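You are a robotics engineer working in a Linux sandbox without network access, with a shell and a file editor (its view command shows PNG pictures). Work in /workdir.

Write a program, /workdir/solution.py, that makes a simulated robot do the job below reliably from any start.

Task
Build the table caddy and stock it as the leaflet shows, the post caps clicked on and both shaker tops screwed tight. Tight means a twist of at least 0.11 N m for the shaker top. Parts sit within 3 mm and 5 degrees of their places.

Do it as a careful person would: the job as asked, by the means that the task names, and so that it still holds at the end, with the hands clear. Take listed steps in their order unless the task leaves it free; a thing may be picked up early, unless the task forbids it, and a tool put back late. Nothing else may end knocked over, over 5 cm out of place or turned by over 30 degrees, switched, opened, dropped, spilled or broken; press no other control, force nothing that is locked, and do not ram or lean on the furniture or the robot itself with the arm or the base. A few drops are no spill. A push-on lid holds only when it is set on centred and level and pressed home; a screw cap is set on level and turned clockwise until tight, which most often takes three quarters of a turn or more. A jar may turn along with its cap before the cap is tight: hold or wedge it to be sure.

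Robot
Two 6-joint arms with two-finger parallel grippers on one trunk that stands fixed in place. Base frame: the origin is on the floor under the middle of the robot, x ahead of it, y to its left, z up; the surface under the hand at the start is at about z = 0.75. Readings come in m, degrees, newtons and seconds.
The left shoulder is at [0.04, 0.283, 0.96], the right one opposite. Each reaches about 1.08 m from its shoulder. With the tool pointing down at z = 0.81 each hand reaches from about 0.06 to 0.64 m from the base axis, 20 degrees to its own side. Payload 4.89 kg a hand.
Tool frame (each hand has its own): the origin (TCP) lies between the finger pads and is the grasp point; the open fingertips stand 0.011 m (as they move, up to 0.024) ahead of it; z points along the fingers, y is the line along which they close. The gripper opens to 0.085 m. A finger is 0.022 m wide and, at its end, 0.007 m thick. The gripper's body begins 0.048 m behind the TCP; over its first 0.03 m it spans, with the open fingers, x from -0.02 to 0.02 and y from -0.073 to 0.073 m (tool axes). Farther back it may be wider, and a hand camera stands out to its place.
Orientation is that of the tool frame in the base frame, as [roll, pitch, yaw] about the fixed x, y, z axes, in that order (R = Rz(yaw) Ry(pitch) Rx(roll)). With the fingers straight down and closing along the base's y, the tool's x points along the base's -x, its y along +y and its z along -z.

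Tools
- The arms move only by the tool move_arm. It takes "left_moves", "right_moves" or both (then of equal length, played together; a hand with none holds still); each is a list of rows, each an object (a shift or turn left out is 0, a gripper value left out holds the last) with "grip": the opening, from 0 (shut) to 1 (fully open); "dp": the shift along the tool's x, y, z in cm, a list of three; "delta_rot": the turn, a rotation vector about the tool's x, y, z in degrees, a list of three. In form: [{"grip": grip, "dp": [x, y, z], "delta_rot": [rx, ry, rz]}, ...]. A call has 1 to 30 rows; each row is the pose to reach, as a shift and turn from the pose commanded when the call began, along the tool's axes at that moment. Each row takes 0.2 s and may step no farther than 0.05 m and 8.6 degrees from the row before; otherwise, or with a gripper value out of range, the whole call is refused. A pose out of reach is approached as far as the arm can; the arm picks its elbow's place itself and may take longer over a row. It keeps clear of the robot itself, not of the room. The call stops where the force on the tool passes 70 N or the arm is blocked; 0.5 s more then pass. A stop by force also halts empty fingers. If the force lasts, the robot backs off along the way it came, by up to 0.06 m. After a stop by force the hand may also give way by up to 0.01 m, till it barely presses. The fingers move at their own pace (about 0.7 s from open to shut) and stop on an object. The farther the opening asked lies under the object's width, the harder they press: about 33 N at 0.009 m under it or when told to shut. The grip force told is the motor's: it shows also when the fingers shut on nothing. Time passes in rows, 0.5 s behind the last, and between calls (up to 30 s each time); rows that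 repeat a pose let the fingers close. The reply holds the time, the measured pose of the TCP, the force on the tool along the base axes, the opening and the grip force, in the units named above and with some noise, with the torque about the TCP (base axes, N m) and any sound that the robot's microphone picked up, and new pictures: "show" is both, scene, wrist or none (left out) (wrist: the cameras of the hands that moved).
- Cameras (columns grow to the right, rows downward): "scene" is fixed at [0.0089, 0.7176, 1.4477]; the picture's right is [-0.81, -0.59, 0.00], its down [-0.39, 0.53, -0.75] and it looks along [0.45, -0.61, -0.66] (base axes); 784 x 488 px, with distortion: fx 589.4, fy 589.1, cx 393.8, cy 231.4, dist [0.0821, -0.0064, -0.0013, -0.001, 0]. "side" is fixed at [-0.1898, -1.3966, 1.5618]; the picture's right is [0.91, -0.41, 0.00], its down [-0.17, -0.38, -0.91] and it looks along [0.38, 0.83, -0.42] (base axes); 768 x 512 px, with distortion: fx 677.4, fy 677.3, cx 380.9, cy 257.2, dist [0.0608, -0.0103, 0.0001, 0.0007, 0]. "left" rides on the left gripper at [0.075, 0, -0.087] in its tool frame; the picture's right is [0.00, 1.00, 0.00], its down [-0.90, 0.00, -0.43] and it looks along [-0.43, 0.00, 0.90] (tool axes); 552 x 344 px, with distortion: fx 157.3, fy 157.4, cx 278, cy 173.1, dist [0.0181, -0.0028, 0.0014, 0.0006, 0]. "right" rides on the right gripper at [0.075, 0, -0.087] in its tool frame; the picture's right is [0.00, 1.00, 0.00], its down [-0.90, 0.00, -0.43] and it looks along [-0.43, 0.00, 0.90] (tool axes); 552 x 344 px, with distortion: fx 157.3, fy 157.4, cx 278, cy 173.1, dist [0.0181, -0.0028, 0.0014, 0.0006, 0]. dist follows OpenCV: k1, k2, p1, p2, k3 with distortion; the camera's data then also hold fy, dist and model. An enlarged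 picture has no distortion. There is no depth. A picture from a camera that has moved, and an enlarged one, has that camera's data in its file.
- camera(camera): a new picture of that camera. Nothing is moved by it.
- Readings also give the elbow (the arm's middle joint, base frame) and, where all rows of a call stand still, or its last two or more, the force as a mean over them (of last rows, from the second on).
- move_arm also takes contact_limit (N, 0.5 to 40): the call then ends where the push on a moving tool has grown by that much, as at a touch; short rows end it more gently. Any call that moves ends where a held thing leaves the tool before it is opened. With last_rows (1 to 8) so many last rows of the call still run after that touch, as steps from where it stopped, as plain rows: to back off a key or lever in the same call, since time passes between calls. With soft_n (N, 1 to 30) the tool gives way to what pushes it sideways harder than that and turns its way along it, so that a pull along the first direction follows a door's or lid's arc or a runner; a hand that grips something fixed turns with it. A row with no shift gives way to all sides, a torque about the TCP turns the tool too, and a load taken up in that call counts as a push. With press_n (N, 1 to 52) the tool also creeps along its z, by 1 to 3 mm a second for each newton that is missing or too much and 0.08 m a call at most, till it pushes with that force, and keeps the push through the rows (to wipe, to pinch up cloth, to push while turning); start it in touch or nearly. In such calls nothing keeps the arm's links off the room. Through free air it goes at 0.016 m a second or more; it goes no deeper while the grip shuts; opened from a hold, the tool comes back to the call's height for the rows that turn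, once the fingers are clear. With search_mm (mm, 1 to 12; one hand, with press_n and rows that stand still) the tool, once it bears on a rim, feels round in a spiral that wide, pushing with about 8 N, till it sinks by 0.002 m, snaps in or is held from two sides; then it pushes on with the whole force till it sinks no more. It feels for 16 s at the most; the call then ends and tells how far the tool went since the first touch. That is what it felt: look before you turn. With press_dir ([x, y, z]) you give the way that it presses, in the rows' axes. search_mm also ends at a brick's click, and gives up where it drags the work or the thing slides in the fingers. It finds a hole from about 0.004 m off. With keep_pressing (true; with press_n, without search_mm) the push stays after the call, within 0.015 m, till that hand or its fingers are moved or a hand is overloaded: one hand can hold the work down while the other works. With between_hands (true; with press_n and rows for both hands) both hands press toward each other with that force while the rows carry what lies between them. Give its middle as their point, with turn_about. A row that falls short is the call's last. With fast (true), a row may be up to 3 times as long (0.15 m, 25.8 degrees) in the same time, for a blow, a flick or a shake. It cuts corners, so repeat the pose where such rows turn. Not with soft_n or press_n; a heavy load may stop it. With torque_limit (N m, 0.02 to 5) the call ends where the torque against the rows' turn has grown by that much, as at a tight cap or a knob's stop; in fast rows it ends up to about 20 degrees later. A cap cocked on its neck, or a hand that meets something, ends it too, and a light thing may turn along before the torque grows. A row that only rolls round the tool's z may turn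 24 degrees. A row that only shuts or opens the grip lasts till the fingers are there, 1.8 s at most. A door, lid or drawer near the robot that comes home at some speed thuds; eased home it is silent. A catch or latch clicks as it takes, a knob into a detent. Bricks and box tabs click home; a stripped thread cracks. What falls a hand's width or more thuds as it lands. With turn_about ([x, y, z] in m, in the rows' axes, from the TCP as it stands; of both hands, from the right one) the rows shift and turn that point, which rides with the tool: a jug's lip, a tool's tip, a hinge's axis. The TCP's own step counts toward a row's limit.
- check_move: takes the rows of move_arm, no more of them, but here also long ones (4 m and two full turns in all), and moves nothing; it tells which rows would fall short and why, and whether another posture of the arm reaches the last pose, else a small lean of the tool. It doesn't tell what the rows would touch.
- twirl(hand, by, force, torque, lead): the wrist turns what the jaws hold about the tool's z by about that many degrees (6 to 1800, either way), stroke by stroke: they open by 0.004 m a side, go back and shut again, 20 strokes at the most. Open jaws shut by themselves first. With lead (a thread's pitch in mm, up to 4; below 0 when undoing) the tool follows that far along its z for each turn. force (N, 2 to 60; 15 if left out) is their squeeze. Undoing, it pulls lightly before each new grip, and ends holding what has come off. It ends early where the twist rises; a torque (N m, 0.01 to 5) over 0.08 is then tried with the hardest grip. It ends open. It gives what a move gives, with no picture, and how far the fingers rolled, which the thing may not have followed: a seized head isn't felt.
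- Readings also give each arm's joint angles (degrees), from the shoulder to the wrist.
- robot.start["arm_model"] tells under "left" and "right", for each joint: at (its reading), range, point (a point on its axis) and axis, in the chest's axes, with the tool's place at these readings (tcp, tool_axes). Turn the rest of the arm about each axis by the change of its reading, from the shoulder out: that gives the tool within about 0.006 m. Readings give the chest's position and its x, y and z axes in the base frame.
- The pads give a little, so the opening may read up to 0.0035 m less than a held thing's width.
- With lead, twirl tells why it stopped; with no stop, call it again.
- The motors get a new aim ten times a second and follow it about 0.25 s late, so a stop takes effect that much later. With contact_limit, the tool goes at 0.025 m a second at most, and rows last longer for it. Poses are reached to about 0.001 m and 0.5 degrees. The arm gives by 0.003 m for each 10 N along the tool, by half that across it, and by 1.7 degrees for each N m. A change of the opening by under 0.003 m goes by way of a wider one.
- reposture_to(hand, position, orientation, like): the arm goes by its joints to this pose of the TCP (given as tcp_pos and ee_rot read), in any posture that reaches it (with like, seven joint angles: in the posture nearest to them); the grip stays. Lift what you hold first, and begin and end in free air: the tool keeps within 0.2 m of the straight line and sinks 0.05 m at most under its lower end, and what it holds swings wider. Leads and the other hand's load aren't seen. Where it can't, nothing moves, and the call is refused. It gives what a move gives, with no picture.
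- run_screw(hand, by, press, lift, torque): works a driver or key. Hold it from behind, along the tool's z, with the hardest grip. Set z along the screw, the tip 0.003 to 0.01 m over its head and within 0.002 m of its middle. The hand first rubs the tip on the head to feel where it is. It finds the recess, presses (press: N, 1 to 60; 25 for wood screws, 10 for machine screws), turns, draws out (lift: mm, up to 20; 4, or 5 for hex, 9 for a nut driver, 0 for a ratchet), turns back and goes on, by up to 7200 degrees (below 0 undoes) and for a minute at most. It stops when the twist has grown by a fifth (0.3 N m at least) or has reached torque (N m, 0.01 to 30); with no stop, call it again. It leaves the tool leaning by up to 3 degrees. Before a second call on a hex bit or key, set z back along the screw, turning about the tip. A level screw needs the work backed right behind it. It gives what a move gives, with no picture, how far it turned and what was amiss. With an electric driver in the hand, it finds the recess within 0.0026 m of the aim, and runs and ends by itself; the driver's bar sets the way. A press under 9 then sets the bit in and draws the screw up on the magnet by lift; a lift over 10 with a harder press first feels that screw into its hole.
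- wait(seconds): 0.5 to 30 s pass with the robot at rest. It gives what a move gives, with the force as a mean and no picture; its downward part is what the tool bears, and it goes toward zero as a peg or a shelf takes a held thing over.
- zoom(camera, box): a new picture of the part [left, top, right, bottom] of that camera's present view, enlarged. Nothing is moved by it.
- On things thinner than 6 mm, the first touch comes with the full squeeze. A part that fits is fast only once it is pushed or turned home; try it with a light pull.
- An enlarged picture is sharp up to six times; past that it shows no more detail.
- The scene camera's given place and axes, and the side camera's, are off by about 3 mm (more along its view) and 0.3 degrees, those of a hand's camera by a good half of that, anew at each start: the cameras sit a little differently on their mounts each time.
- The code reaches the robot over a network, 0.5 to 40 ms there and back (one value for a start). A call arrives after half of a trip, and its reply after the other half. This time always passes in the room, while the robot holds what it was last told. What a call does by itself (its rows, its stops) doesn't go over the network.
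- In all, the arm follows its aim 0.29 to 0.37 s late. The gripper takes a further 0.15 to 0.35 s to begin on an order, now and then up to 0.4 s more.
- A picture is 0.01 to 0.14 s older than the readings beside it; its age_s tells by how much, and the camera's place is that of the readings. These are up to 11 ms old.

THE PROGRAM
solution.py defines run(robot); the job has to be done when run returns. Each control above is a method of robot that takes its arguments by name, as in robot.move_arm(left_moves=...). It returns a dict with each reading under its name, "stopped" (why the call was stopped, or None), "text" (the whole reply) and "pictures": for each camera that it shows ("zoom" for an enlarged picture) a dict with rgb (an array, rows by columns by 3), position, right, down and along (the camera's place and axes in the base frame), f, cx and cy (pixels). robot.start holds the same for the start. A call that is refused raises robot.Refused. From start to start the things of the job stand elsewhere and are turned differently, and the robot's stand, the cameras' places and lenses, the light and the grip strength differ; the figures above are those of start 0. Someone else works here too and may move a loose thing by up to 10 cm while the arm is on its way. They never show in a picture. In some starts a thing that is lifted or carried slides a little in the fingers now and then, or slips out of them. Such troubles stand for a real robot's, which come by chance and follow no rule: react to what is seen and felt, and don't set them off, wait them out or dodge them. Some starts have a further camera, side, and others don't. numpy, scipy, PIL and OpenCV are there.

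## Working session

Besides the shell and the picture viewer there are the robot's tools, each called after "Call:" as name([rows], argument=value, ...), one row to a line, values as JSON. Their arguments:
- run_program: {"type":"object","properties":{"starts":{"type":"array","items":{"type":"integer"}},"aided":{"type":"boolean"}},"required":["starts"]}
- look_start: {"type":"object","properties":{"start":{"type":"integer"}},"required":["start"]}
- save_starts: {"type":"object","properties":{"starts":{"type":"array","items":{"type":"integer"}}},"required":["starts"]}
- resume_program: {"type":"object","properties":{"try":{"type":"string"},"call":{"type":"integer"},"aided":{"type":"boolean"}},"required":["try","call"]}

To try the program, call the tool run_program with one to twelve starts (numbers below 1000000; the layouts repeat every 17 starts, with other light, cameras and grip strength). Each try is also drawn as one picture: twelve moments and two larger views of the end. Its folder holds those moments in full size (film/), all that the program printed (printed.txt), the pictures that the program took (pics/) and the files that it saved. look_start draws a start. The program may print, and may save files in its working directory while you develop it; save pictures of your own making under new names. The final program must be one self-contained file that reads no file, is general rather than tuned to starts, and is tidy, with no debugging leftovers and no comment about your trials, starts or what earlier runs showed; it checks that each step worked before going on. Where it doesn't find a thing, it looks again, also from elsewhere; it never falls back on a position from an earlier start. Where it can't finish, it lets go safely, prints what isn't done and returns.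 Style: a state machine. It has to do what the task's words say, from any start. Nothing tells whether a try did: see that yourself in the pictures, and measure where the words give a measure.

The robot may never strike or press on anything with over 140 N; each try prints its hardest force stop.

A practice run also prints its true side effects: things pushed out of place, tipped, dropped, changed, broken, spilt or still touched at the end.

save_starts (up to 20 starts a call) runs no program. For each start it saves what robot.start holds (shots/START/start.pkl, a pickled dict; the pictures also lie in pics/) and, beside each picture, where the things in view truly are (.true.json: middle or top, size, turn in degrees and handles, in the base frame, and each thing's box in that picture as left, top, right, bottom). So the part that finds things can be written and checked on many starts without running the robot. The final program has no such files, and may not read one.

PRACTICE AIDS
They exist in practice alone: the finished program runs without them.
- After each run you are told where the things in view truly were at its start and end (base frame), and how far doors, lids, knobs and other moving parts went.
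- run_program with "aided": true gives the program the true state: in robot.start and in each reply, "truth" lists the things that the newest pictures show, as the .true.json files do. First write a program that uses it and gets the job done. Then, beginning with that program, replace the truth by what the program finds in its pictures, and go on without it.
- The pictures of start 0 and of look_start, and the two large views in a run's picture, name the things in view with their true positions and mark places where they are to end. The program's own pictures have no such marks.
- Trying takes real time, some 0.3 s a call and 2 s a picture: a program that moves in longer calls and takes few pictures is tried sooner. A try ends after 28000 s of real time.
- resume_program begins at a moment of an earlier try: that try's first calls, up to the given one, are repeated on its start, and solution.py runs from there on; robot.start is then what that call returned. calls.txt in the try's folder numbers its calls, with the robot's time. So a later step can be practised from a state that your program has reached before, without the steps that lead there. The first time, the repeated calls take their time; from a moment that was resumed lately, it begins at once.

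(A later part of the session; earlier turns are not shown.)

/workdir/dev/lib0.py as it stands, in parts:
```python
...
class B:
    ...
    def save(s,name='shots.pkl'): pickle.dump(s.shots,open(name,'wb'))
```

View /workdir/tmp/last056b.png

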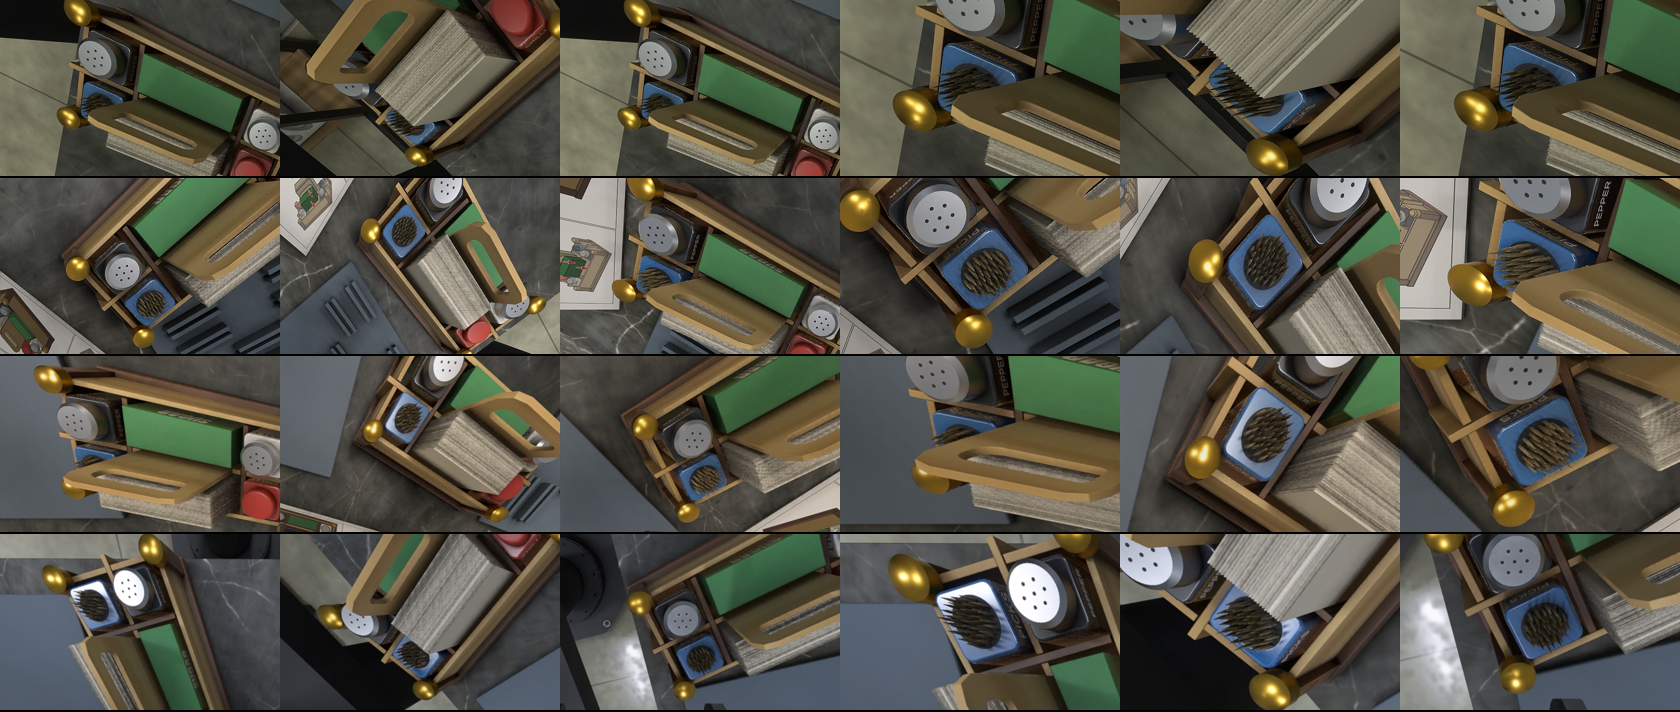

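Call:
run_program(starts=[183,185,189,190,192,193,197])

```text
start 183: the program ran to its end; ended at 1491 s after 916 calls; force stops 0; side effects: none; picture: runs/057_start183/film.png
truly, at the start (base frame, m): caddy base middle [0.633, 0.112, 0.791], turned -100.0 degrees; handle board middle [0.568, 0.479, 0.833], turned 6.0 degrees; long board middle [0.572, 0.439, 0.785], turned 6.0 degrees; end board middle [0.513, 0.346, 0.785], turned 6.0 degrees; cross divider middle [0.518, 0.303, 0.785], turned 6.0 degrees; long board middle [0.577, 0.396, 0.785], turned 6.0 degrees; end board middle [0.649, 0.36, 0.785], turned 6.0 degrees; cross divider middle [0.653, 0.317, 0.785], turned 6.0 degrees; salt pot middle [0.463, 0.108, 0.789], turned -17.0 degrees; pepper pot middle [0.539, -0.202, 0.797], turned -147.0 degrees; chilli pot middle [0.697, -0.363, 0.793], turned 25.0 degrees; toothpick pot middle [0.518, -0.412, 0.79], turned -34.0 degrees; sugar sachet carton middle [0.603, -0.145, 0.792], turned -90.0 degrees; cream napkin wad middle [0.675, -0.145, 0.81], turned -90.0 degrees; post cap middle [0.433, 0.179, 0.757], turned 41.0 degrees; post cap middle [0.499, -0.265, 0.765], turned -107.0 degrees
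truly, at the end (base frame, m): caddy base middle [0.634, 0.113, 0.791], turned -100.0 degrees; handle board middle [0.635, 0.112, 0.843], turned -100.0 degrees; long board middle [0.58, 0.122, 0.795], turned -100.0 degrees; end board middle [0.614, 0.0, 0.795], turned -10.0 degrees; cross divider middle [0.624, 0.054, 0.795], turned -9.0 degrees; long board middle [0.688, 0.103, 0.795], turned -100.0 degrees; end board middle [0.655, 0.225, 0.795], turned -10.0 degrees; cross divider middle [0.645, 0.17, 0.796], turned -9.0 degrees; salt pot middle [0.624, 0.2, 0.807], turned -10.0 degrees; pepper pot middle [0.594, 0.034, 0.807], turned -99.0 degrees; chilli pot middle [0.675, 0.191, 0.807], turned 170.0 degrees; toothpick pot middle [0.645, 0.025, 0.808], turned 80.0 degrees; sugar sachet carton middle [0.607, 0.116, 0.802], turned -100.0 degrees; cream napkin wad middle [0.661, 0.108, 0.82], turned -100.0 degrees; post cap middle [0.708, 0.215, 0.831], turned 30.0 degrees; post cap middle [0.56, 0.01, 0.831], turned -47.0 degrees
The caddy is built and stocked.

start 185: the program ran to its end; ended at 1450 s after 898 calls; force stops 0; side effects: none; picture: runs/057_start185/film.png
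truly, at the start (base frame, m): caddy base middle [0.535, 0.085, 0.791], turned -94.0 degrees; handle board middle [0.553, 0.45, 0.833], turned -1.0 degrees; long board middle [0.552, 0.41, 0.785], turned -1.0 degrees; end board middle [0.483, 0.325, 0.785], turned -1.0 degrees; cross divider middle [0.482, 0.282, 0.785], turned -1.0 degrees; long board middle [0.552, 0.367, 0.785], turned -1.0 degrees; end board middle [0.619, 0.323, 0.785], turned -1.0 degrees; cross divider middle [0.618, 0.28, 0.785], turned -1.0 degrees; salt pot middle [0.665, 0.177, 0.789], turned -65.0 degrees; pepper pot middle [0.485, -0.213, 0.797], turned 83.0 degrees; chilli pot middle [0.466, -0.124, 0.797], turned -170.0 degrees; toothpick pot middle [0.476, -0.387, 0.79], turned 106.0 degrees; sugar sachet carton middle [0.407, -0.318, 0.792], turned -84.0 degrees; cream napkin wad middle [0.625, -0.145, 0.81], turned -90.0 degrees; post cap middle [0.635, -0.272, 0.765], turned -77.0 degrees; post cap middle [0.395, -0.092, 0.765], turned -104.0 degrees
truly, at the end (base frame, m): caddy base middle [0.536, 0.085, 0.791], turned -94.0 degrees; handle board middle [0.537, 0.084, 0.843], turned -94.0 degrees; long board middle [0.481, 0.087, 0.795], turned -94.0 degrees; end board middle [0.529, -0.029, 0.795], turned -4.0 degrees; cross divider middle [0.533, 0.026, 0.795], turned -3.0 degrees; long board middle [0.59, 0.082, 0.795], turned -94.0 degrees; end board middle [0.543, 0.199, 0.795], turned -4.0 degrees; cross divider middle [0.54, 0.143, 0.795], turned -3.0 degrees; salt pot middle [0.516, 0.171, 0.807], turned -3.0 degrees; pepper pot middle [0.506, 0.0, 0.807], turned 86.0 degrees; chilli pot middle [0.567, 0.166, 0.807], turned -94.0 degrees; toothpick pot middle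 [0.556, -0.001, 0.808], turned 87.0 degrees; sugar sachet carton middle [0.509, 0.085, 0.802], turned -93.0 degrees; cream napkin wad middle [0.563, 0.083, 0.82], turned -94.0 degrees; post cap middle [0.488, 0.202, 0.831], turned -43.0 degrees; post cap middle [0.474, -0.026, 0.831], turned -103.0 degrees
The caddy is built and stocked.

start 189: the program ran to its end; ended at 1614 s after 1044 calls; force stops 0; side effects: none; picture: runs/057_start189/film.png
truly, at the start (base frame, m): caddy base middle [0.592, 0.181, 0.791], turned -94.0 degrees; handle board middle [0.532, 0.548, 0.833], turned -1.0 degrees; long board middle [0.531, 0.508, 0.785], turned -1.0 degrees; end board middle [0.462, 0.423, 0.785], turned -1.0 degrees; cross divider middle [0.462, 0.38, 0.785], turned -1.0 degrees; long board middle [0.531, 0.465, 0.785], turned -1.0 degrees; end board middle [0.598, 0.421, 0.785], turned -1.0 degrees; cross divider middle [0.597, 0.378, 0.785], turned -1.0 degrees; salt pot middle [0.407, -0.29, 0.789], turned 46.0 degrees; pepper pot middle [0.41, 0.061, 0.793], turned 28.0 degrees; chilli pot middle [0.427, -0.049, 0.797], turned -176.0 degrees; toothpick pot middle [0.687, -0.082, 0.79], turned -94.0 degrees; sugar sachet carton middle [0.598, -0.212, 0.792], turned -167.0 degrees; cream napkin wad middle [0.619, -0.041, 0.81], turned -92.0 degrees; post cap middle [0.465, 0.292, 0.757], turned -55.0 degrees; post cap middle [0.462, 0.135, 0.757], turned -152.0 degrees
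truly, at the end (base frame, m): caddy base middle [0.571, 0.186, 0.791], turned -103.0 degrees; handle board middle [0.572, 0.185, 0.843], turned -103.0 degrees; long board middle [0.518, 0.198, 0.795], turned -103.0 degrees; end board middle [0.545, 0.074, 0.795], turned -13.0 degrees; cross divider middle [0.558, 0.128, 0.795], turned -13.0 degrees; long board middle [0.625, 0.173, 0.795], turned -103.0 degrees; end board middle [0.598, 0.296, 0.795], turned -13.0 degrees; cross divider middle [0.585, 0.242, 0.795], turned -13.0 degrees; salt pot middle [0.566, 0.273, 0.807], turned 76.0 degrees; pepper pot middle [0.527, 0.11, 0.807], turned -12.0 degrees; chilli pot middle [0.616, 0.261, 0.807], turned -105.0 degrees; toothpick pot middle [0.577, 0.097, 0.808], turned 77.0 degrees; sugar sachet carton middle [0.546, 0.192, 0.802], turned -103.0 degrees; cream napkin wad middle [0.599, 0.18, 0.82], turned -104.0 degrees; post cap middle [0.545, 0.309, 0.831], turned -58.0 degrees; post cap middle [0.651, 0.284, 0.831], turned -104.0 degrees
Trouble: the toothpick pot has shifted in the fingers.
Trouble: the shaker top slipped out of the fingers.
Trouble: the caddy is not where it was.
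The caddy is built and stocked.

start 190: the program ran to its end; ended at 1383 s after 888 calls; force stops 0; side effects: none; picture: runs/057_start190/film.png
truly, at the start (base frame, m): caddy base middle [0.489, 0.096, 0.791], turned -90.0 degrees; handle board middle [0.48, 0.447, 0.833], turned -2.0 degrees; long board middle [0.478, 0.407, 0.785], turned -2.0 degrees; end board middle [0.408, 0.323, 0.785], turned -2.0 degrees; cross divider middle [0.407, 0.28, 0.785], turned -2.0 degrees; long board middle [0.477, 0.364, 0.785], turned -2.0 degrees; end board middle [0.544, 0.319, 0.785], turned -2.0 degrees; cross divider middle [0.543, 0.276, 0.785], turned -2.0 degrees; salt pot middle [0.347, 0.019, 0.789], turned -89.0 degrees; pepper pot middle [0.346, -0.234, 0.797], turned -8.0 degrees; chilli pot middle [0.439, -0.363, 0.793], turned 119.0 degrees; toothpick pot middle [0.559, -0.287, 0.798], turned 100.0 degrees; sugar sachet carton middle [0.459, -0.094, 0.792], turned 159.0 degrees; cream napkin wad middle [0.575, -0.145, 0.81], turned -90.0 degrees; post cap middle [0.318, -0.164, 0.757], turned -158.0 degrees; post cap middle [0.381, 0.077, 0.757], turned -81.0 degrees
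truly, at the end (base frame, m): caddy base middle [0.489, 0.098, 0.791], turned -90.0 degrees; handle board middle [0.49, 0.098, 0.843], turned -90.0 degrees; long board middle [0.434, 0.097, 0.795], turned -90.0 degrees; end board middle [0.49, -0.016, 0.795], turned 0.0 degrees; cross divider middle [0.49, 0.039, 0.795], turned -2.0 degrees; long board middle [0.544, 0.098, 0.795], turned -90.0 degrees; end board middle [0.49, 0.212, 0.795], turned 0.0 degrees; cross divider middle [0.49, 0.157, 0.795], turned -2.0 degrees; salt pot middle [0.463, 0.182, 0.807], turned -90.0 degrees; pepper pot middle [0.463, 0.013, 0.807], turned 90.0 degrees; chilli pot middle [0.516, 0.182, 0.807], turned -180.0 degrees; toothpick pot middle [0.516, 0.014, 0.808], turned 90.0 degrees; sugar sachet carton middle [0.463, 0.099, 0.802], turned 90.0 degrees; cream napkin wad middle [0.517, 0.097, 0.82], turned -90.0 degrees; post cap middle [0.544, -0.016, 0.831], turned 151.0 degrees; post cap middle [0.543, 0.212, 0.831], turned -55.0 degrees
Trouble: the divider slipped out of the fingers.
The caddy is built and stocked.

start 192: the program ran to its end; ended at 1509 s after 948 calls; force stops 0; side effects: none; picture: runs/057_start192/film.png
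truly, at the start (base frame, m): caddy base middle [0.533, 0.118, 0.791], turned 15.0 degrees; handle board middle [0.556, 0.443, 0.833], turned -6.0 degrees; long board middle [0.552, 0.403, 0.785], turned -6.0 degrees; end board middle [0.475, 0.325, 0.785], turned -6.0 degrees; cross divider middle [0.47, 0.282, 0.785], turned -6.0 degrees; long board middle [0.547, 0.36, 0.785], turned -6.0 degrees; end board middle [0.61, 0.31, 0.785], turned -6.0 degrees; cross divider middle [0.606, 0.267, 0.785], turned -6.0 degrees; salt pot middle [0.559, -0.397, 0.789], turned 49.0 degrees; pepper pot middle [0.401, -0.415, 0.789], turned 136.0 degrees; chilli pot middle [0.559, -0.255, 0.797], turned -23.0 degrees; toothpick pot middle [0.6, -0.321, 0.798], turned 74.0 degrees; sugar sachet carton middle [0.552, -0.099, 0.792], turned 113.0 degrees; cream napkin wad middle [0.625, -0.145, 0.81], turned -90.0 degrees; post cap middle [0.383, -0.148, 0.763], turned 71.0 degrees; post cap middle [0.48, -0.033, 0.757], turned 175.0 degrees
truly, at the end (base frame, m): caddy base middle [0.533, 0.118, 0.791], turned 15.0 degrees; handle board middle [0.535, 0.118, 0.843], turned 15.0 degrees; long board middle [0.518, 0.171, 0.795], turned -165.0 degrees; end board middle [0.424, 0.088, 0.795], turned -75.0 degrees; cross divider middle [0.478, 0.102, 0.795], turned -75.0 degrees; long board middle [0.548, 0.065, 0.795], turned 15.0 degrees; end board middle [0.644, 0.148, 0.795], turned -75.0 degrees; cross divider middle [0.591, 0.133, 0.795], turned -74.0 degrees; salt pot middle [0.608, 0.164, 0.807], turned 105.0 degrees; pepper pot middle [0.446, 0.119, 0.807], turned -74.0 degrees; chilli pot middle [0.622, 0.115, 0.807], turned 106.0 degrees; toothpick pot middle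 [0.459, 0.072, 0.808], turned -165.0 degrees; sugar sachet carton middle [0.527, 0.144, 0.802], turned 15.0 degrees; cream napkin wad middle [0.542, 0.092, 0.82], turned -164.0 degrees; post cap middle [0.438, 0.035, 0.831], turned 67.0 degrees; post cap middle [0.658, 0.096, 0.831], turned -162.0 degrees
Trouble: the long board slipped out of the fingers.
Trouble: the handle does not enter its slots.
Trouble: the chilli pot has shifted in the fingers.
The caddy is built and stocked.

start 193: the program ran to its end; ended at 1639 s after 1022 calls; force stops 0; side effects: none; picture: runs/057_start193/film.png
truly, at the start (base frame, m): caddy base middle [0.486, 0.137, 0.791], turned -41.0 degrees; handle board middle [0.497, 0.481, 0.833], turned 1.0 degrees; long board middle [0.498, 0.441, 0.785], turned 1.0 degrees; end board middle [0.431, 0.354, 0.785], turned 1.0 degrees; cross divider middle [0.431, 0.311, 0.785], turned 1.0 degrees; long board middle [0.498, 0.398, 0.785], turned 1.0 degrees; end board middle [0.567, 0.356, 0.785], turned 1.0 degrees; cross divider middle [0.567, 0.313, 0.785], turned 1.0 degrees; salt pot middle [0.471, -0.376, 0.789], turned 157.0 degrees; pepper pot middle [0.502, -0.326, 0.792], turned -88.0 degrees; chilli pot middle [0.503, -0.23, 0.797], turned -90.0 degrees; toothpick pot middle [0.575, -0.23, 0.798], turned -90.0 degrees; sugar sachet carton middle [0.501, -0.125, 0.792], turned 113.0 degrees; cream napkin wad middle [0.575, -0.095, 0.81], turned -90.0 degrees; post cap middle [0.602, -0.329, 0.757], turned 90.0 degrees; post cap middle [0.401, -0.065, 0.765], turned 84.0 degrees
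truly, at the end (base frame, m): caddy base middle [0.485, 0.136, 0.791], turned -41.0 degrees; handle board middle [0.485, 0.137, 0.843], turned -41.0 degrees; long board middle [0.449, 0.094, 0.795], turned -41.0 degrees; end board middle [0.571, 0.062, 0.795], turned 48.0 degrees; cross divider middle [0.53, 0.099, 0.796], turned 46.0 degrees; long board middle [0.521, 0.177, 0.795], turned -41.0 degrees; end board middle [0.399, 0.212, 0.795], turned 48.0 degrees; cross divider middle [0.441, 0.175, 0.795], turned 48.0 degrees; salt pot middle [0.405, 0.173, 0.807], turned -131.0 degrees; pepper pot middle [0.532, 0.063, 0.807], turned -41.0 degrees; chilli pot middle [0.437, 0.21, 0.807], turned -131.0 degrees; toothpick pot middle [0.565, 0.1, 0.808], turned -41.0 degrees; sugar sachet carton middle [0.468, 0.115, 0.802], turned 139.0 degrees; cream napkin wad middle [0.503, 0.158, 0.82], turned -41.0 degrees; post cap middle [0.435, 0.252, 0.831], turned -152.0 degrees; post cap middle [0.363, 0.17, 0.831], turned 71.0 degrees
The caddy is built and stocked.

start 197: the program ran to its end; ended at 1577 s after 1031 calls; force stops 0; side effects: none; picture: runs/057_start197/film.png
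truly, at the start (base frame, m): caddy base middle [0.513, -0.011, 0.791], turned 58.0 degrees; handle board middle [0.535, 0.361, 0.833], turned -1.0 degrees; long board middle [0.534, 0.32, 0.785], turned -1.0 degrees; end board middle [0.464, 0.236, 0.785], turned -1.0 degrees; cross divider middle [0.463, 0.193, 0.785], turned -1.0 degrees; long board middle [0.533, 0.277, 0.785], turned -1.0 degrees; end board middle [0.6, 0.233, 0.785], turned -1.0 degrees; cross divider middle [0.599, 0.19, 0.785], turned -1.0 degrees; salt pot middle [0.623, -0.339, 0.797], turned 170.0 degrees; pepper pot middle [0.401, -0.216, 0.797], turned -117.0 degrees; chilli pot middle [0.632, -0.474, 0.789], turned -89.0 degrees; toothpick pot middle [0.546, -0.341, 0.798], turned -138.0 degrees; sugar sachet carton middle [0.51, -0.435, 0.792], turned -2.0 degrees; cream napkin wad middle [0.625, -0.245, 0.81], turned -90.0 degrees; post cap middle [0.365, -0.31, 0.757], turned 106.0 degrees; post cap middle [0.563, -0.243, 0.765], turned -149.0 degrees
truly, at the end (base frame, m): caddy base middle [0.513, -0.011, 0.791], turned 58.0 degrees; handle board middle [0.514, -0.011, 0.843], turned -122.0 degrees; long board middle [0.466, 0.018, 0.795], turned -122.0 degrees; end board middle [0.453, -0.108, 0.795], turned -33.0 degrees; cross divider middle [0.483, -0.06, 0.795], turned -32.0 degrees; long board middle [0.56, -0.04, 0.795], turned 58.0 degrees; end board middle [0.574, 0.085, 0.795], turned -33.0 degrees; cross divider middle [0.545, 0.039, 0.795], turned -33.0 degrees; salt pot middle [0.537, 0.074, 0.807], turned -121.0 degrees; pepper pot middle [0.447, -0.069, 0.807], turned -122.0 degrees; chilli pot middle [0.581, 0.046, 0.807], turned 148.0 degrees; toothpick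 pot middle [0.491, -0.097, 0.808], turned -122.0 degrees; sugar sachet carton middle [0.49, 0.004, 0.802], turned 58.0 degrees; cream napkin wad middle [0.536, -0.026, 0.82], turned 58.0 degrees; post cap middle [0.406, -0.078, 0.831], turned 173.0 degrees; post cap middle [0.528, 0.115, 0.831], turned -169.0 degrees
Trouble: the divider does not enter its slots.
The caddy is built and stocked.
```

```bash
cd /workdir && cat > tmp/t057.txt <<'EOF'
183 caddy base middle [0.634, 0.113, 0.791], turned -100.0 degrees; handle board middle [0.635, 0.112, 0.843], turned -100.0 degrees; long board middle [0.58, 0.122, 0.795], turned -100.0 degrees; end board middle [0.614, 0.0, 0.795], turned -10.0 degrees; cross divider middle [0.624, 0.054, 0.795], turned -9.0 degrees; long board middle [0.688, 0.103, 0.795], turned -100.0 degrees; end board middle [0.655, 0.225, 0.795], turned -10.0 degrees; cross divider middle [0.645, 0.17, 0.796], turned -9.0 degrees; salt pot middle [0.624, 0.2, 0.807], turned -10.0 degrees; pepper pot middle [0.594, 0.034, 0.807], turned -99.0 degrees; chilli pot middle [0.675, 0.191, 0.807], turned 170.0 degrees; toothpick pot middle [0.645, 0.025, 0.808], turned 80.0 degrees; sugar sachet carton middle [0.607, 0.116, 0.802], turned -100.0 degrees; cream napkin wad middle [0.661, 0.108, 0.82], turned -100.0 degrees; post cap middle [0.708, 0.215, 0.831], turned 30.0 degrees; post cap middle [0.56, 0.01, 0.831], turned -47.0 degrees
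185 caddy base middle [0.536, 0.085, 0.791], turned -94.0 degrees; handle board middle [0.537, 0.084, 0.843], turned -94.0 degrees; long board middle [0.481, 0.087, 0.795], turned -94.0 degrees; end board middle [0.529, -0.029, 0.795], turned -4.0 degrees; cross divider middle [0.533, 0.026, 0.795], turned -3.0 degrees; long board middle [0.59, 0.082, 0.795], turned -94.0 degrees; end board middle [0.543, 0.199, 0.795], turned -4.0 degrees; cross divider middle [0.54, 0.143, 0.795], turned -3.0 degrees; salt pot middle [0.516, 0.171, 0.807], turned -3.0 degrees; pepper pot middle [0.506, 0.0, 0.807], turned 86.0 degrees; chilli pot middle [0.567, 0.166, 0.807], turned -94.0 degrees; toothpick pot middle [0.556, -0.001, 0.808], turned 87.0 degrees; sugar sachet carton middle [0.509, 0.085, 0.802], turned -93.0 degrees; cream napkin wad middle [0.563, 0.083, 0.82], turned -94.0 degrees; post cap middle [0.488, 0.202, 0.831], turned -43.0 degrees; post cap middle [0.474, -0.026, 0.831], turned -103.0 degrees
189 caddy base middle [0.571, 0.186, 0.791], turned -103.0 degrees; handle board middle [0.572, 0.185, 0.843], turned -103.0 degrees; long board middle [0.518, 0.198, 0.795], turned -103.0 degrees; end board middle [0.545, 0.074, 0.795], turned -13.0 degrees; cross divider middle [0.558, 0.128, 0.795], turned -13.0 degrees; long board middle [0.625, 0.173, 0.795], turned -103.0 degrees; end board middle [0.598, 0.296, 0.795], turned -13.0 degrees; cross divider middle [0.585, 0.242, 0.795], turned -13.0 degrees; salt pot middle [0.566, 0.273, 0.807], turned 76.0 degrees; pepper pot middle [0.527, 0.11, 0.807], turned -12.0 degrees; chilli pot middle [0.616, 0.261, 0.807], turned -105.0 degrees; toothpick pot middle [0.577, 0.097, 0.808], turned 77.0 degrees; sugar sachet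 carton middle [0.546, 0.192, 0.802], turned -103.0 degrees; cream napkin wad middle [0.599, 0.18, 0.82], turned -104.0 degrees; post cap middle [0.545, 0.309, 0.831], turned -58.0 degrees; post cap middle [0.651, 0.284, 0.831], turned -104.0 degrees
190 caddy base middle [0.489, 0.098, 0.791], turned -90.0 degrees; handle board middle [0.49, 0.098, 0.843], turned -90.0 degrees; long board middle [0.434, 0.097, 0.795], turned -90.0 degrees; end board middle [0.49, -0.016, 0.795], turned 0.0 degrees; cross divider middle [0.49, 0.039, 0.795], turned -2.0 degrees; long board middle [0.544, 0.098, 0.795], turned -90.0 degrees; end board middle [0.49, 0.212, 0.795], turned 0.0 degrees; cross divider middle [0.49, 0.157, 0.795], turned -2.0 degrees; salt pot middle [0.463, 0.182, 0.807], turned -90.0 degrees; pepper pot middle [0.463, 0.013, 0.807], turned 90.0 degrees; chilli pot middle [0.516, 0.182, 0.807], turned -180.0 degrees; toothpick pot middle [0.516, 0.014, 0.808], turned 90.0 degrees; sugar sachet carton middle [0.463, 0.099, 0.802], turned 90.0 degrees; cream napkin wad middle [0.517, 0.097, 0.82], turned -90.0 degrees; post cap middle [0.544, -0.016, 0.831], turned 151.0 degrees; post cap middle [0.543, 0.212, 0.831], turned -55.0 degrees
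192 caddy base middle [0.533, 0.118, 0.791], turned 15.0 degrees; handle board middle [0.535, 0.118, 0.843], turned 15.0 degrees; long board middle [0.518, 0.171, 0.795], turned -165.0 degrees; end board middle [0.424, 0.088, 0.795], turned -75.0 degrees; cross divider middle [0.478, 0.102, 0.795], turned -75.0 degrees; long board middle [0.548, 0.065, 0.795], turned 15.0 degrees; end board middle [0.644, 0.148, 0.795], turned -75.0 degrees; cross divider middle [0.591, 0.133, 0.795], turned -74.0 degrees; salt pot middle [0.608, 0.164, 0.807], turned 105.0 degrees; pepper pot middle [0.446, 0.119, 0.807], turned -74.0 degrees; chilli pot middle [0.622, 0.115, 0.807], turned 106.0 degrees; toothpick pot middle [0.459, 0.072, 0.808], turned -165.0 degrees; sugar sachet carton middle [0.527, 0.144, 0.802], turned 15.0 degrees; cream napkin wad middle [0.542, 0.092, 0.82], turned -164.0 degrees; post cap middle [0.438, 0.035, 0.831], turned 67.0 degrees; post cap middle [0.658, 0.096, 0.831], turned -162.0 degrees
193 caddy base middle [0.485, 0.136, 0.791], turned -41.0 degrees; handle board middle [0.485, 0.137, 0.843], turned -41.0 degrees; long board middle [0.449, 0.094, 0.795], turned -41.0 degrees; end board middle [0.571, 0.062, 0.795], turned 48.0 degrees; cross divider middle [0.53, 0.099, 0.796], turned 46.0 degrees; long board middle [0.521, 0.177, 0.795], turned -41.0 degrees; end board middle [0.399, 0.212, 0.795], turned 48.0 degrees; cross divider middle [0.441, 0.175, 0.795], turned 48.0 degrees; salt pot middle [0.405, 0.173, 0.807], turned -131.0 degrees; pepper pot middle [0.532, 0.063, 0.807], turned -41.0 degrees; chilli pot middle [0.437, 0.21, 0.807], turned -131.0 degrees; toothpick pot middle [0.565, 0.1, 0.808], turned -41.0 degrees; sugar sachet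 carton middle [0.468, 0.115, 0.802], turned 139.0 degrees; cream napkin wad middle [0.503, 0.158, 0.82], turned -41.0 degrees; post cap middle [0.435, 0.252, 0.831], turned -152.0 degrees; post cap middle [0.363, 0.17, 0.831], turned 71.0 degrees
197 caddy base middle [0.513, -0.011, 0.791], turned 58.0 degrees; handle board middle [0.514, -0.011, 0.843], turned -122.0 degrees; long board middle [0.466, 0.018, 0.795], turned -122.0 degrees; end board middle [0.453, -0.108, 0.795], turned -33.0 degrees; cross divider middle [0.483, -0.06, 0.795], turned -32.0 degrees; long board middle [0.56, -0.04, 0.795], turned 58.0 degrees; end board middle [0.574, 0.085, 0.795], turned -33.0 degrees; cross divider middle [0.545, 0.039, 0.795], turned -33.0 degrees; salt pot middle [0.537, 0.074, 0.807], turned -121.0 degrees; pepper pot middle [0.447, -0.069, 0.807], turned -122.0 degrees; chilli pot middle [0.581, 0.046, 0.807], turned 148.0 degrees; toothpick pot middle [0.491, -0.097, 0.808], turned -122.0 degrees; sugar sachet carton middle [0.49, 0.004, 0.802], turned 58.0 degrees; cream napkin wad middle [0.536, -0.026, 0.82], turned 58.0 degrees; post cap middle [0.406, -0.078, 0.831], turned 173.0 degrees; post cap middle [0.528, 0.115, 0.831], turned -169.0 degrees
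EOF
python3 dev/chk.py tmp/t057.txt; python3 - <<'EOF'
from PIL import Image
import glob,re
W=Image.new('RGB',(4*300,7*190))
for r,s in enumerate([183,185,189,190,192,193,197]):
    fs=sorted(glob.glob(f'runs/057_start{s}/pics/*.png'),key=lambda f:int(re.findall(r'/(\d+)_',f)[-1]))[-16:]
    for c,f in enumerate([fs[0],fs[1],fs[8],fs[9]]):
        im=Image.open(f).convert('RGB'); im.thumbnail((300,190)); W.paste(im,(c*300,r*190))
W.save('tmp/last057.png')
EOF
cat runs/05[67]_start*/printed.txt | sort | uniq -c | sort -rn; echo; grep -l "slipped" runs/05[67]_start*/printed.txt | wc -l; grep -c slipped runs/05[67]_start*/printed.txt | tr '\n' ' '; md5sum solution.py runs/05[67]_start*/solution.py | cut -c1-32 | sort | uniq -c
```

```text
183 frame 0.0 worst shift 1.7 mm (sugar sachet carton) worst turn 1 (cross divider) z [843, 795, 795, 795, 795, 795, 796, 807, 807, 807, 808, 802, 820, 831, 831]
185 frame 0.0 worst shift 3.0 mm (pepper pot) worst turn 1 (cross divider) z [843, 795, 795, 795, 795, 795, 795, 807, 807, 807, 808, 802, 820, 831, 831]
189 frame 0.0 worst shift 1.8 mm (chilli pot) worst turn 2 (chilli pot) z [843, 795, 795, 795, 795, 795, 795, 807, 807, 807, 808, 802, 820, 831, 831]
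190 frame 0.0 worst shift 1.6 mm (sugar sachet carton) worst turn 2 (cross divider) z [843, 795, 795, 795, 795, 795, 795, 807, 807, 807, 808, 802, 820, 831, 831]
192 frame 180.0 worst shift 2.2 mm (pepper pot) worst turn 1 (cross divider) z [843, 795, 795, 795, 795, 795, 795, 807, 807, 807, 808, 802, 820, 831, 831]
193 frame 0.0 worst shift 1.7 mm (pepper pot) worst turn 3 (cross divider) z [843, 795, 795, 796, 795, 795, 795, 807, 807, 807, 808, 802, 820, 831, 831]
197 frame 180.0 worst shift 1.9 mm (chilli pot) worst turn 1 (end board) z [843, 795, 795, 795, 795, 795, 795, 807, 807, 807, 808, 802, 820, 831, 831]
     17 The caddy is built and stocked.
      5 Trouble: the shaker top slipped out of the fingers.
      5 Trouble: the caddy is not where it was.
      2 Trouble: the toothpick pot has shifted in the fingers.
      2 Trouble: the shaker top has shifted in the fingers.
      2 Trouble: the shaker top does not rest on its pot.
      2 Trouble: the post cap slipped out of the fingers.
      2 Trouble: the long board slipped out of the fingers.
      2 Trouble: the handle does not enter its slots.
      2 Trouble: the fingers did not close on the post cap.
      2 Trouble: the chilli pot slipped out of the fingers.
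      2 Trouble: the chilli pot has shifted in the fingers.
      1 Trouble: the sugar carton slipped out of the fingers.
      1 Trouble: the shaker top is not where it was.
      1 Trouble: the salt pot is not where it was.
      1 Trouble: the right arm cannot get out of the way.
      1 Trouble: the hand cannot get at the shaker top.
      1 Trouble: the divider slipped out of the fingers.
      1 Trouble: the divider does not enter its slots.
      1 Trouble: the chilli pot is not where it was.
      1 Trouble: the chilli pot does not go down to its place.

8
runs/056_start174/printed.txt:0 runs/056_start177/printed.txt:0 runs/056_start178/printed.txt:3 runs/056_start179/printed.txt:1 runs/056_start181/printed.txt:0 runs/056_start182/printed.txt:0 runs/056_start184/printed.txt:3 runs/056_start186/printed.txt:0 runs/056_start187/printed.txt:2 runs/056_start188/printed.txt:1 runs/057_start183/printed.txt:0 runs/057_start185/printed.txt:0 runs/057_start189/printed.txt:1 runs/057_start190/printed.txt:1 runs/057_start192/printed.txt:1 runs/057_start193/printed.txt:0 runs/057_start197/printed.txt:0      18 a15e0de56b18cbbd20fd9e1f78c01de4
```

View /workdir/tmp/last057.png

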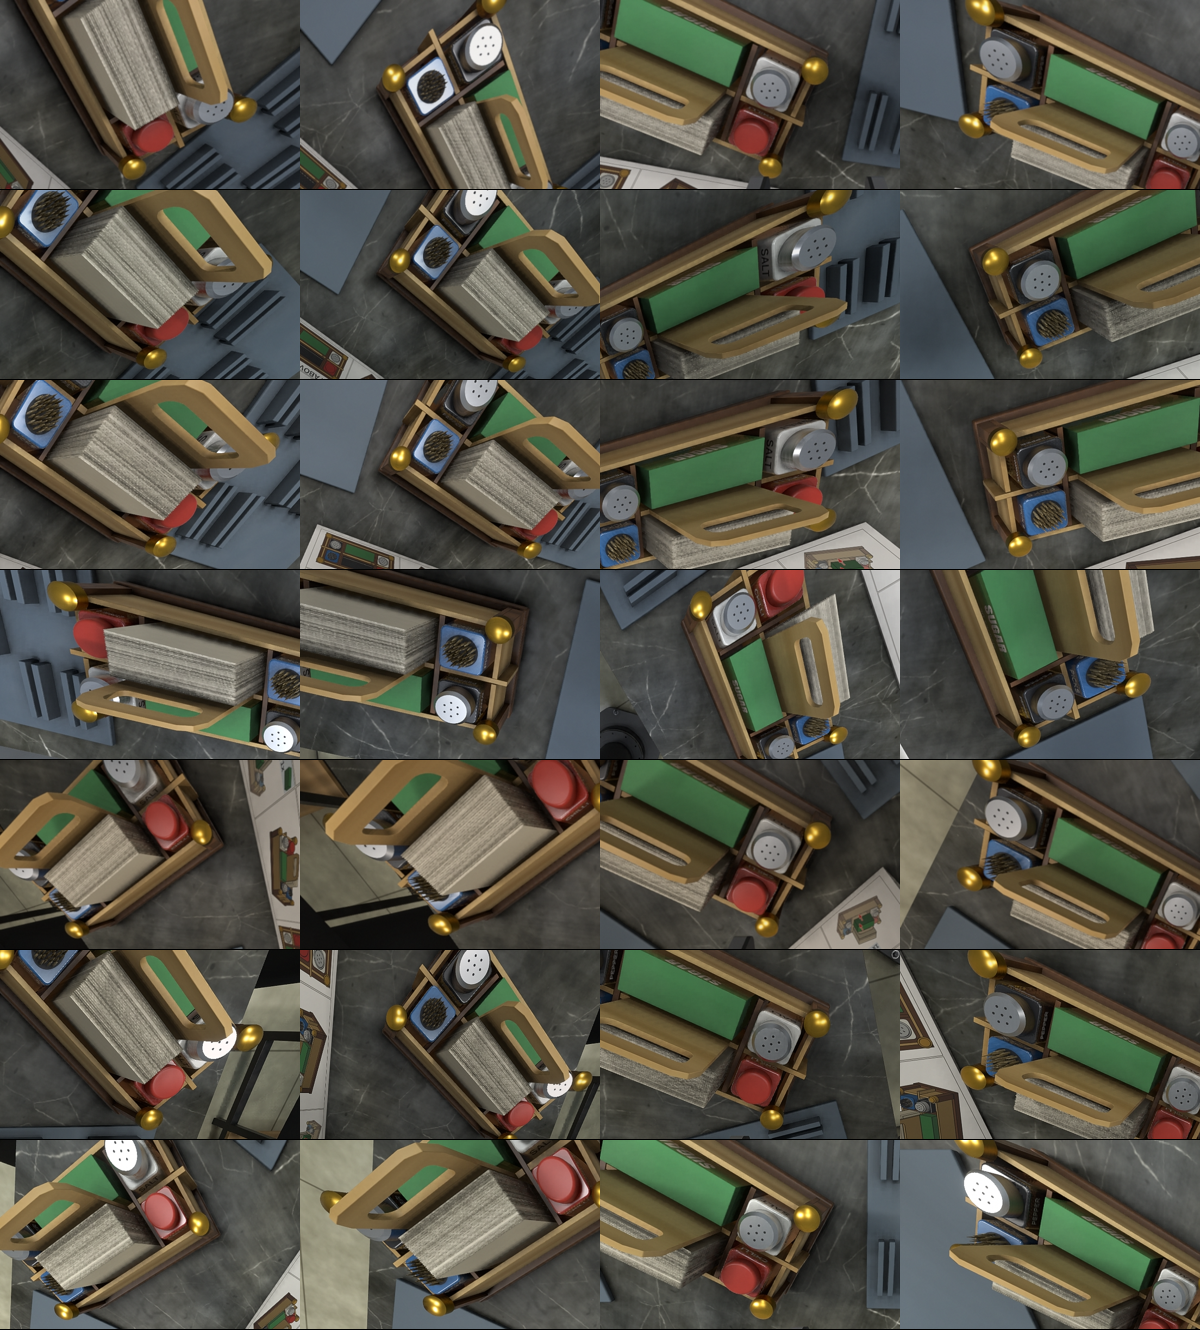

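```bash
cd /workdir && grep -l "caddy is not where" runs/*/printed.txt | while read f; do echo "$f: $(grep -B1 'caddy is not where' $f | tr '\n' ' ' | cut -c1-200)"; done; echo; grep -n "slipped out" dev/src/*.py; grep -n "not where it was" dev/src/*.py; sed -n 88,112p dev/src/80_fitter.py; ls runs/056_start179/film; head -3 runs/056_start179/calls.txt
```

```text
runs/046_start77/printed.txt: resume /workdir/runs/045_start77/ck/0658_recover_1105.1.pkl 670 Trouble: the caddy is not where it was. 
runs/047_start77/printed.txt: resume /workdir/runs/045_start77/ck/0658_recover_1105.1.pkl 668 Trouble: the caddy is not where it was. 
runs/048_start94/printed.txt: 699 Trouble: the shaker top slipped out of the fingers. 709 Trouble: the caddy is not where it was. 
runs/049_start108/printed.txt: 718 Trouble: the shaker top slipped out of the fingers. 729 Trouble: the caddy is not where it was. 
runs/053_start144/printed.txt: 733 Trouble: the shaker top slipped out of the fingers. 743 Trouble: the caddy is not where it was. 
runs/053_start145/printed.txt: 746 Trouble: the shaker top slipped out of the fingers. 756 Trouble: the caddy is not where it was. 
runs/054_start162/printed.txt: 700 Trouble: the shaker top slipped out of the fingers. 710 Trouble: the caddy is not where it was. 
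runs/055_start170/printed.txt: 854 Trouble: the shaker top slipped out of the fingers. 864 Trouble: the caddy is not where it was. 
runs/056_start178/printed.txt: Trouble: the shaker top slipped out of the fingers. Trouble: the caddy is not where it was. 
runs/056_start179/printed.txt: Trouble: the shaker top slipped out of the fingers. Trouble: the caddy is not where it was. 
runs/056_start184/printed.txt: Trouble: the shaker top slipped out of the fingers. Trouble: the caddy is not where it was. 
runs/056_start187/printed.txt: Trouble: the shaker top slipped out of the fingers. Trouble: the caddy is not where it was. 
runs/057_start189/printed.txt: Trouble: the shaker top slipped out of the fingers. Trouble: the caddy is not where it was. 

dev/src/50_arm.py:168:                    raise Trouble(f"the {self.drop().kind.name} slipped out of the fingers")
dev/src/67_finder.py:167:            raise Trouble("the caddy is not where it was")
dev/src/75_hands.py:197:            raise Trouble(f"the {name} is not where it was")
    def set_on_neck(self, arm, tool):
        """Rest a top on its pot's neck, and start its thread."""
        if not arm.sink_to(moved(tool, 0.014 * Z)) or not 0.001 < arm.ease(tool, 3, step=0.002) < 0.008:
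            raise Trouble("the shaker top does not rest on its pot")
        start = arm.aim
        if self.stroke(arm, 40, -4 * MM * Z, 8):
            arm.follow(start)
            raise Trouble("the shaker top sits cocked on its pot")

    def stroke(self, arm, degrees, push, step):
        """Turn a top clockwise while aiming off by a push.  Tells whether its twist rose to that of a tight one."""
        rows = moved(arm.aim, push) @ spin(Z, np.r_[0, np.arange(0, degrees, step), degrees])
        return not arm.play([*rows, arm.aim @ spin(Z, degrees)], torque_limit=TIGHT_TWIST)

    def regrip(self, arm, tool):
        """Open the fingers round a top, roll the hand to a pose, and close them again."""
        grasp = SETTING_GRASPS[TOP][0]
        roll = arm.side * (arm.posture(arm.aim)[0][5] - arm.posture(tool)[0][5])
        arm.play(list(arm.aim @ spin(Z, np.linspace(0, roll, 2 + int(abs(roll) / 20)))), grasp.width + 0.007)
        if norm((arm.aim - tool)[:3, 3]) > 0.1 * MM:
            arm.follow(tool)
        if abs(arm.grip(0) - grasp.width) > 2.5 * MM:
            raise Trouble("the fingers did not close on the shaker top")
        arm.load.grasp = grasp

00_0s.png
01_36s.png
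02_87s.png
03_165s.png
04_231s.png
05_364s.png
06_502s.png
07_778s.png
08_912s.png
09_1068s.png
10_1327s.png
11_1534s.png
1 1.4 s move_arm
2 2.5 s move_arm
3 5.3 s move_arm
```

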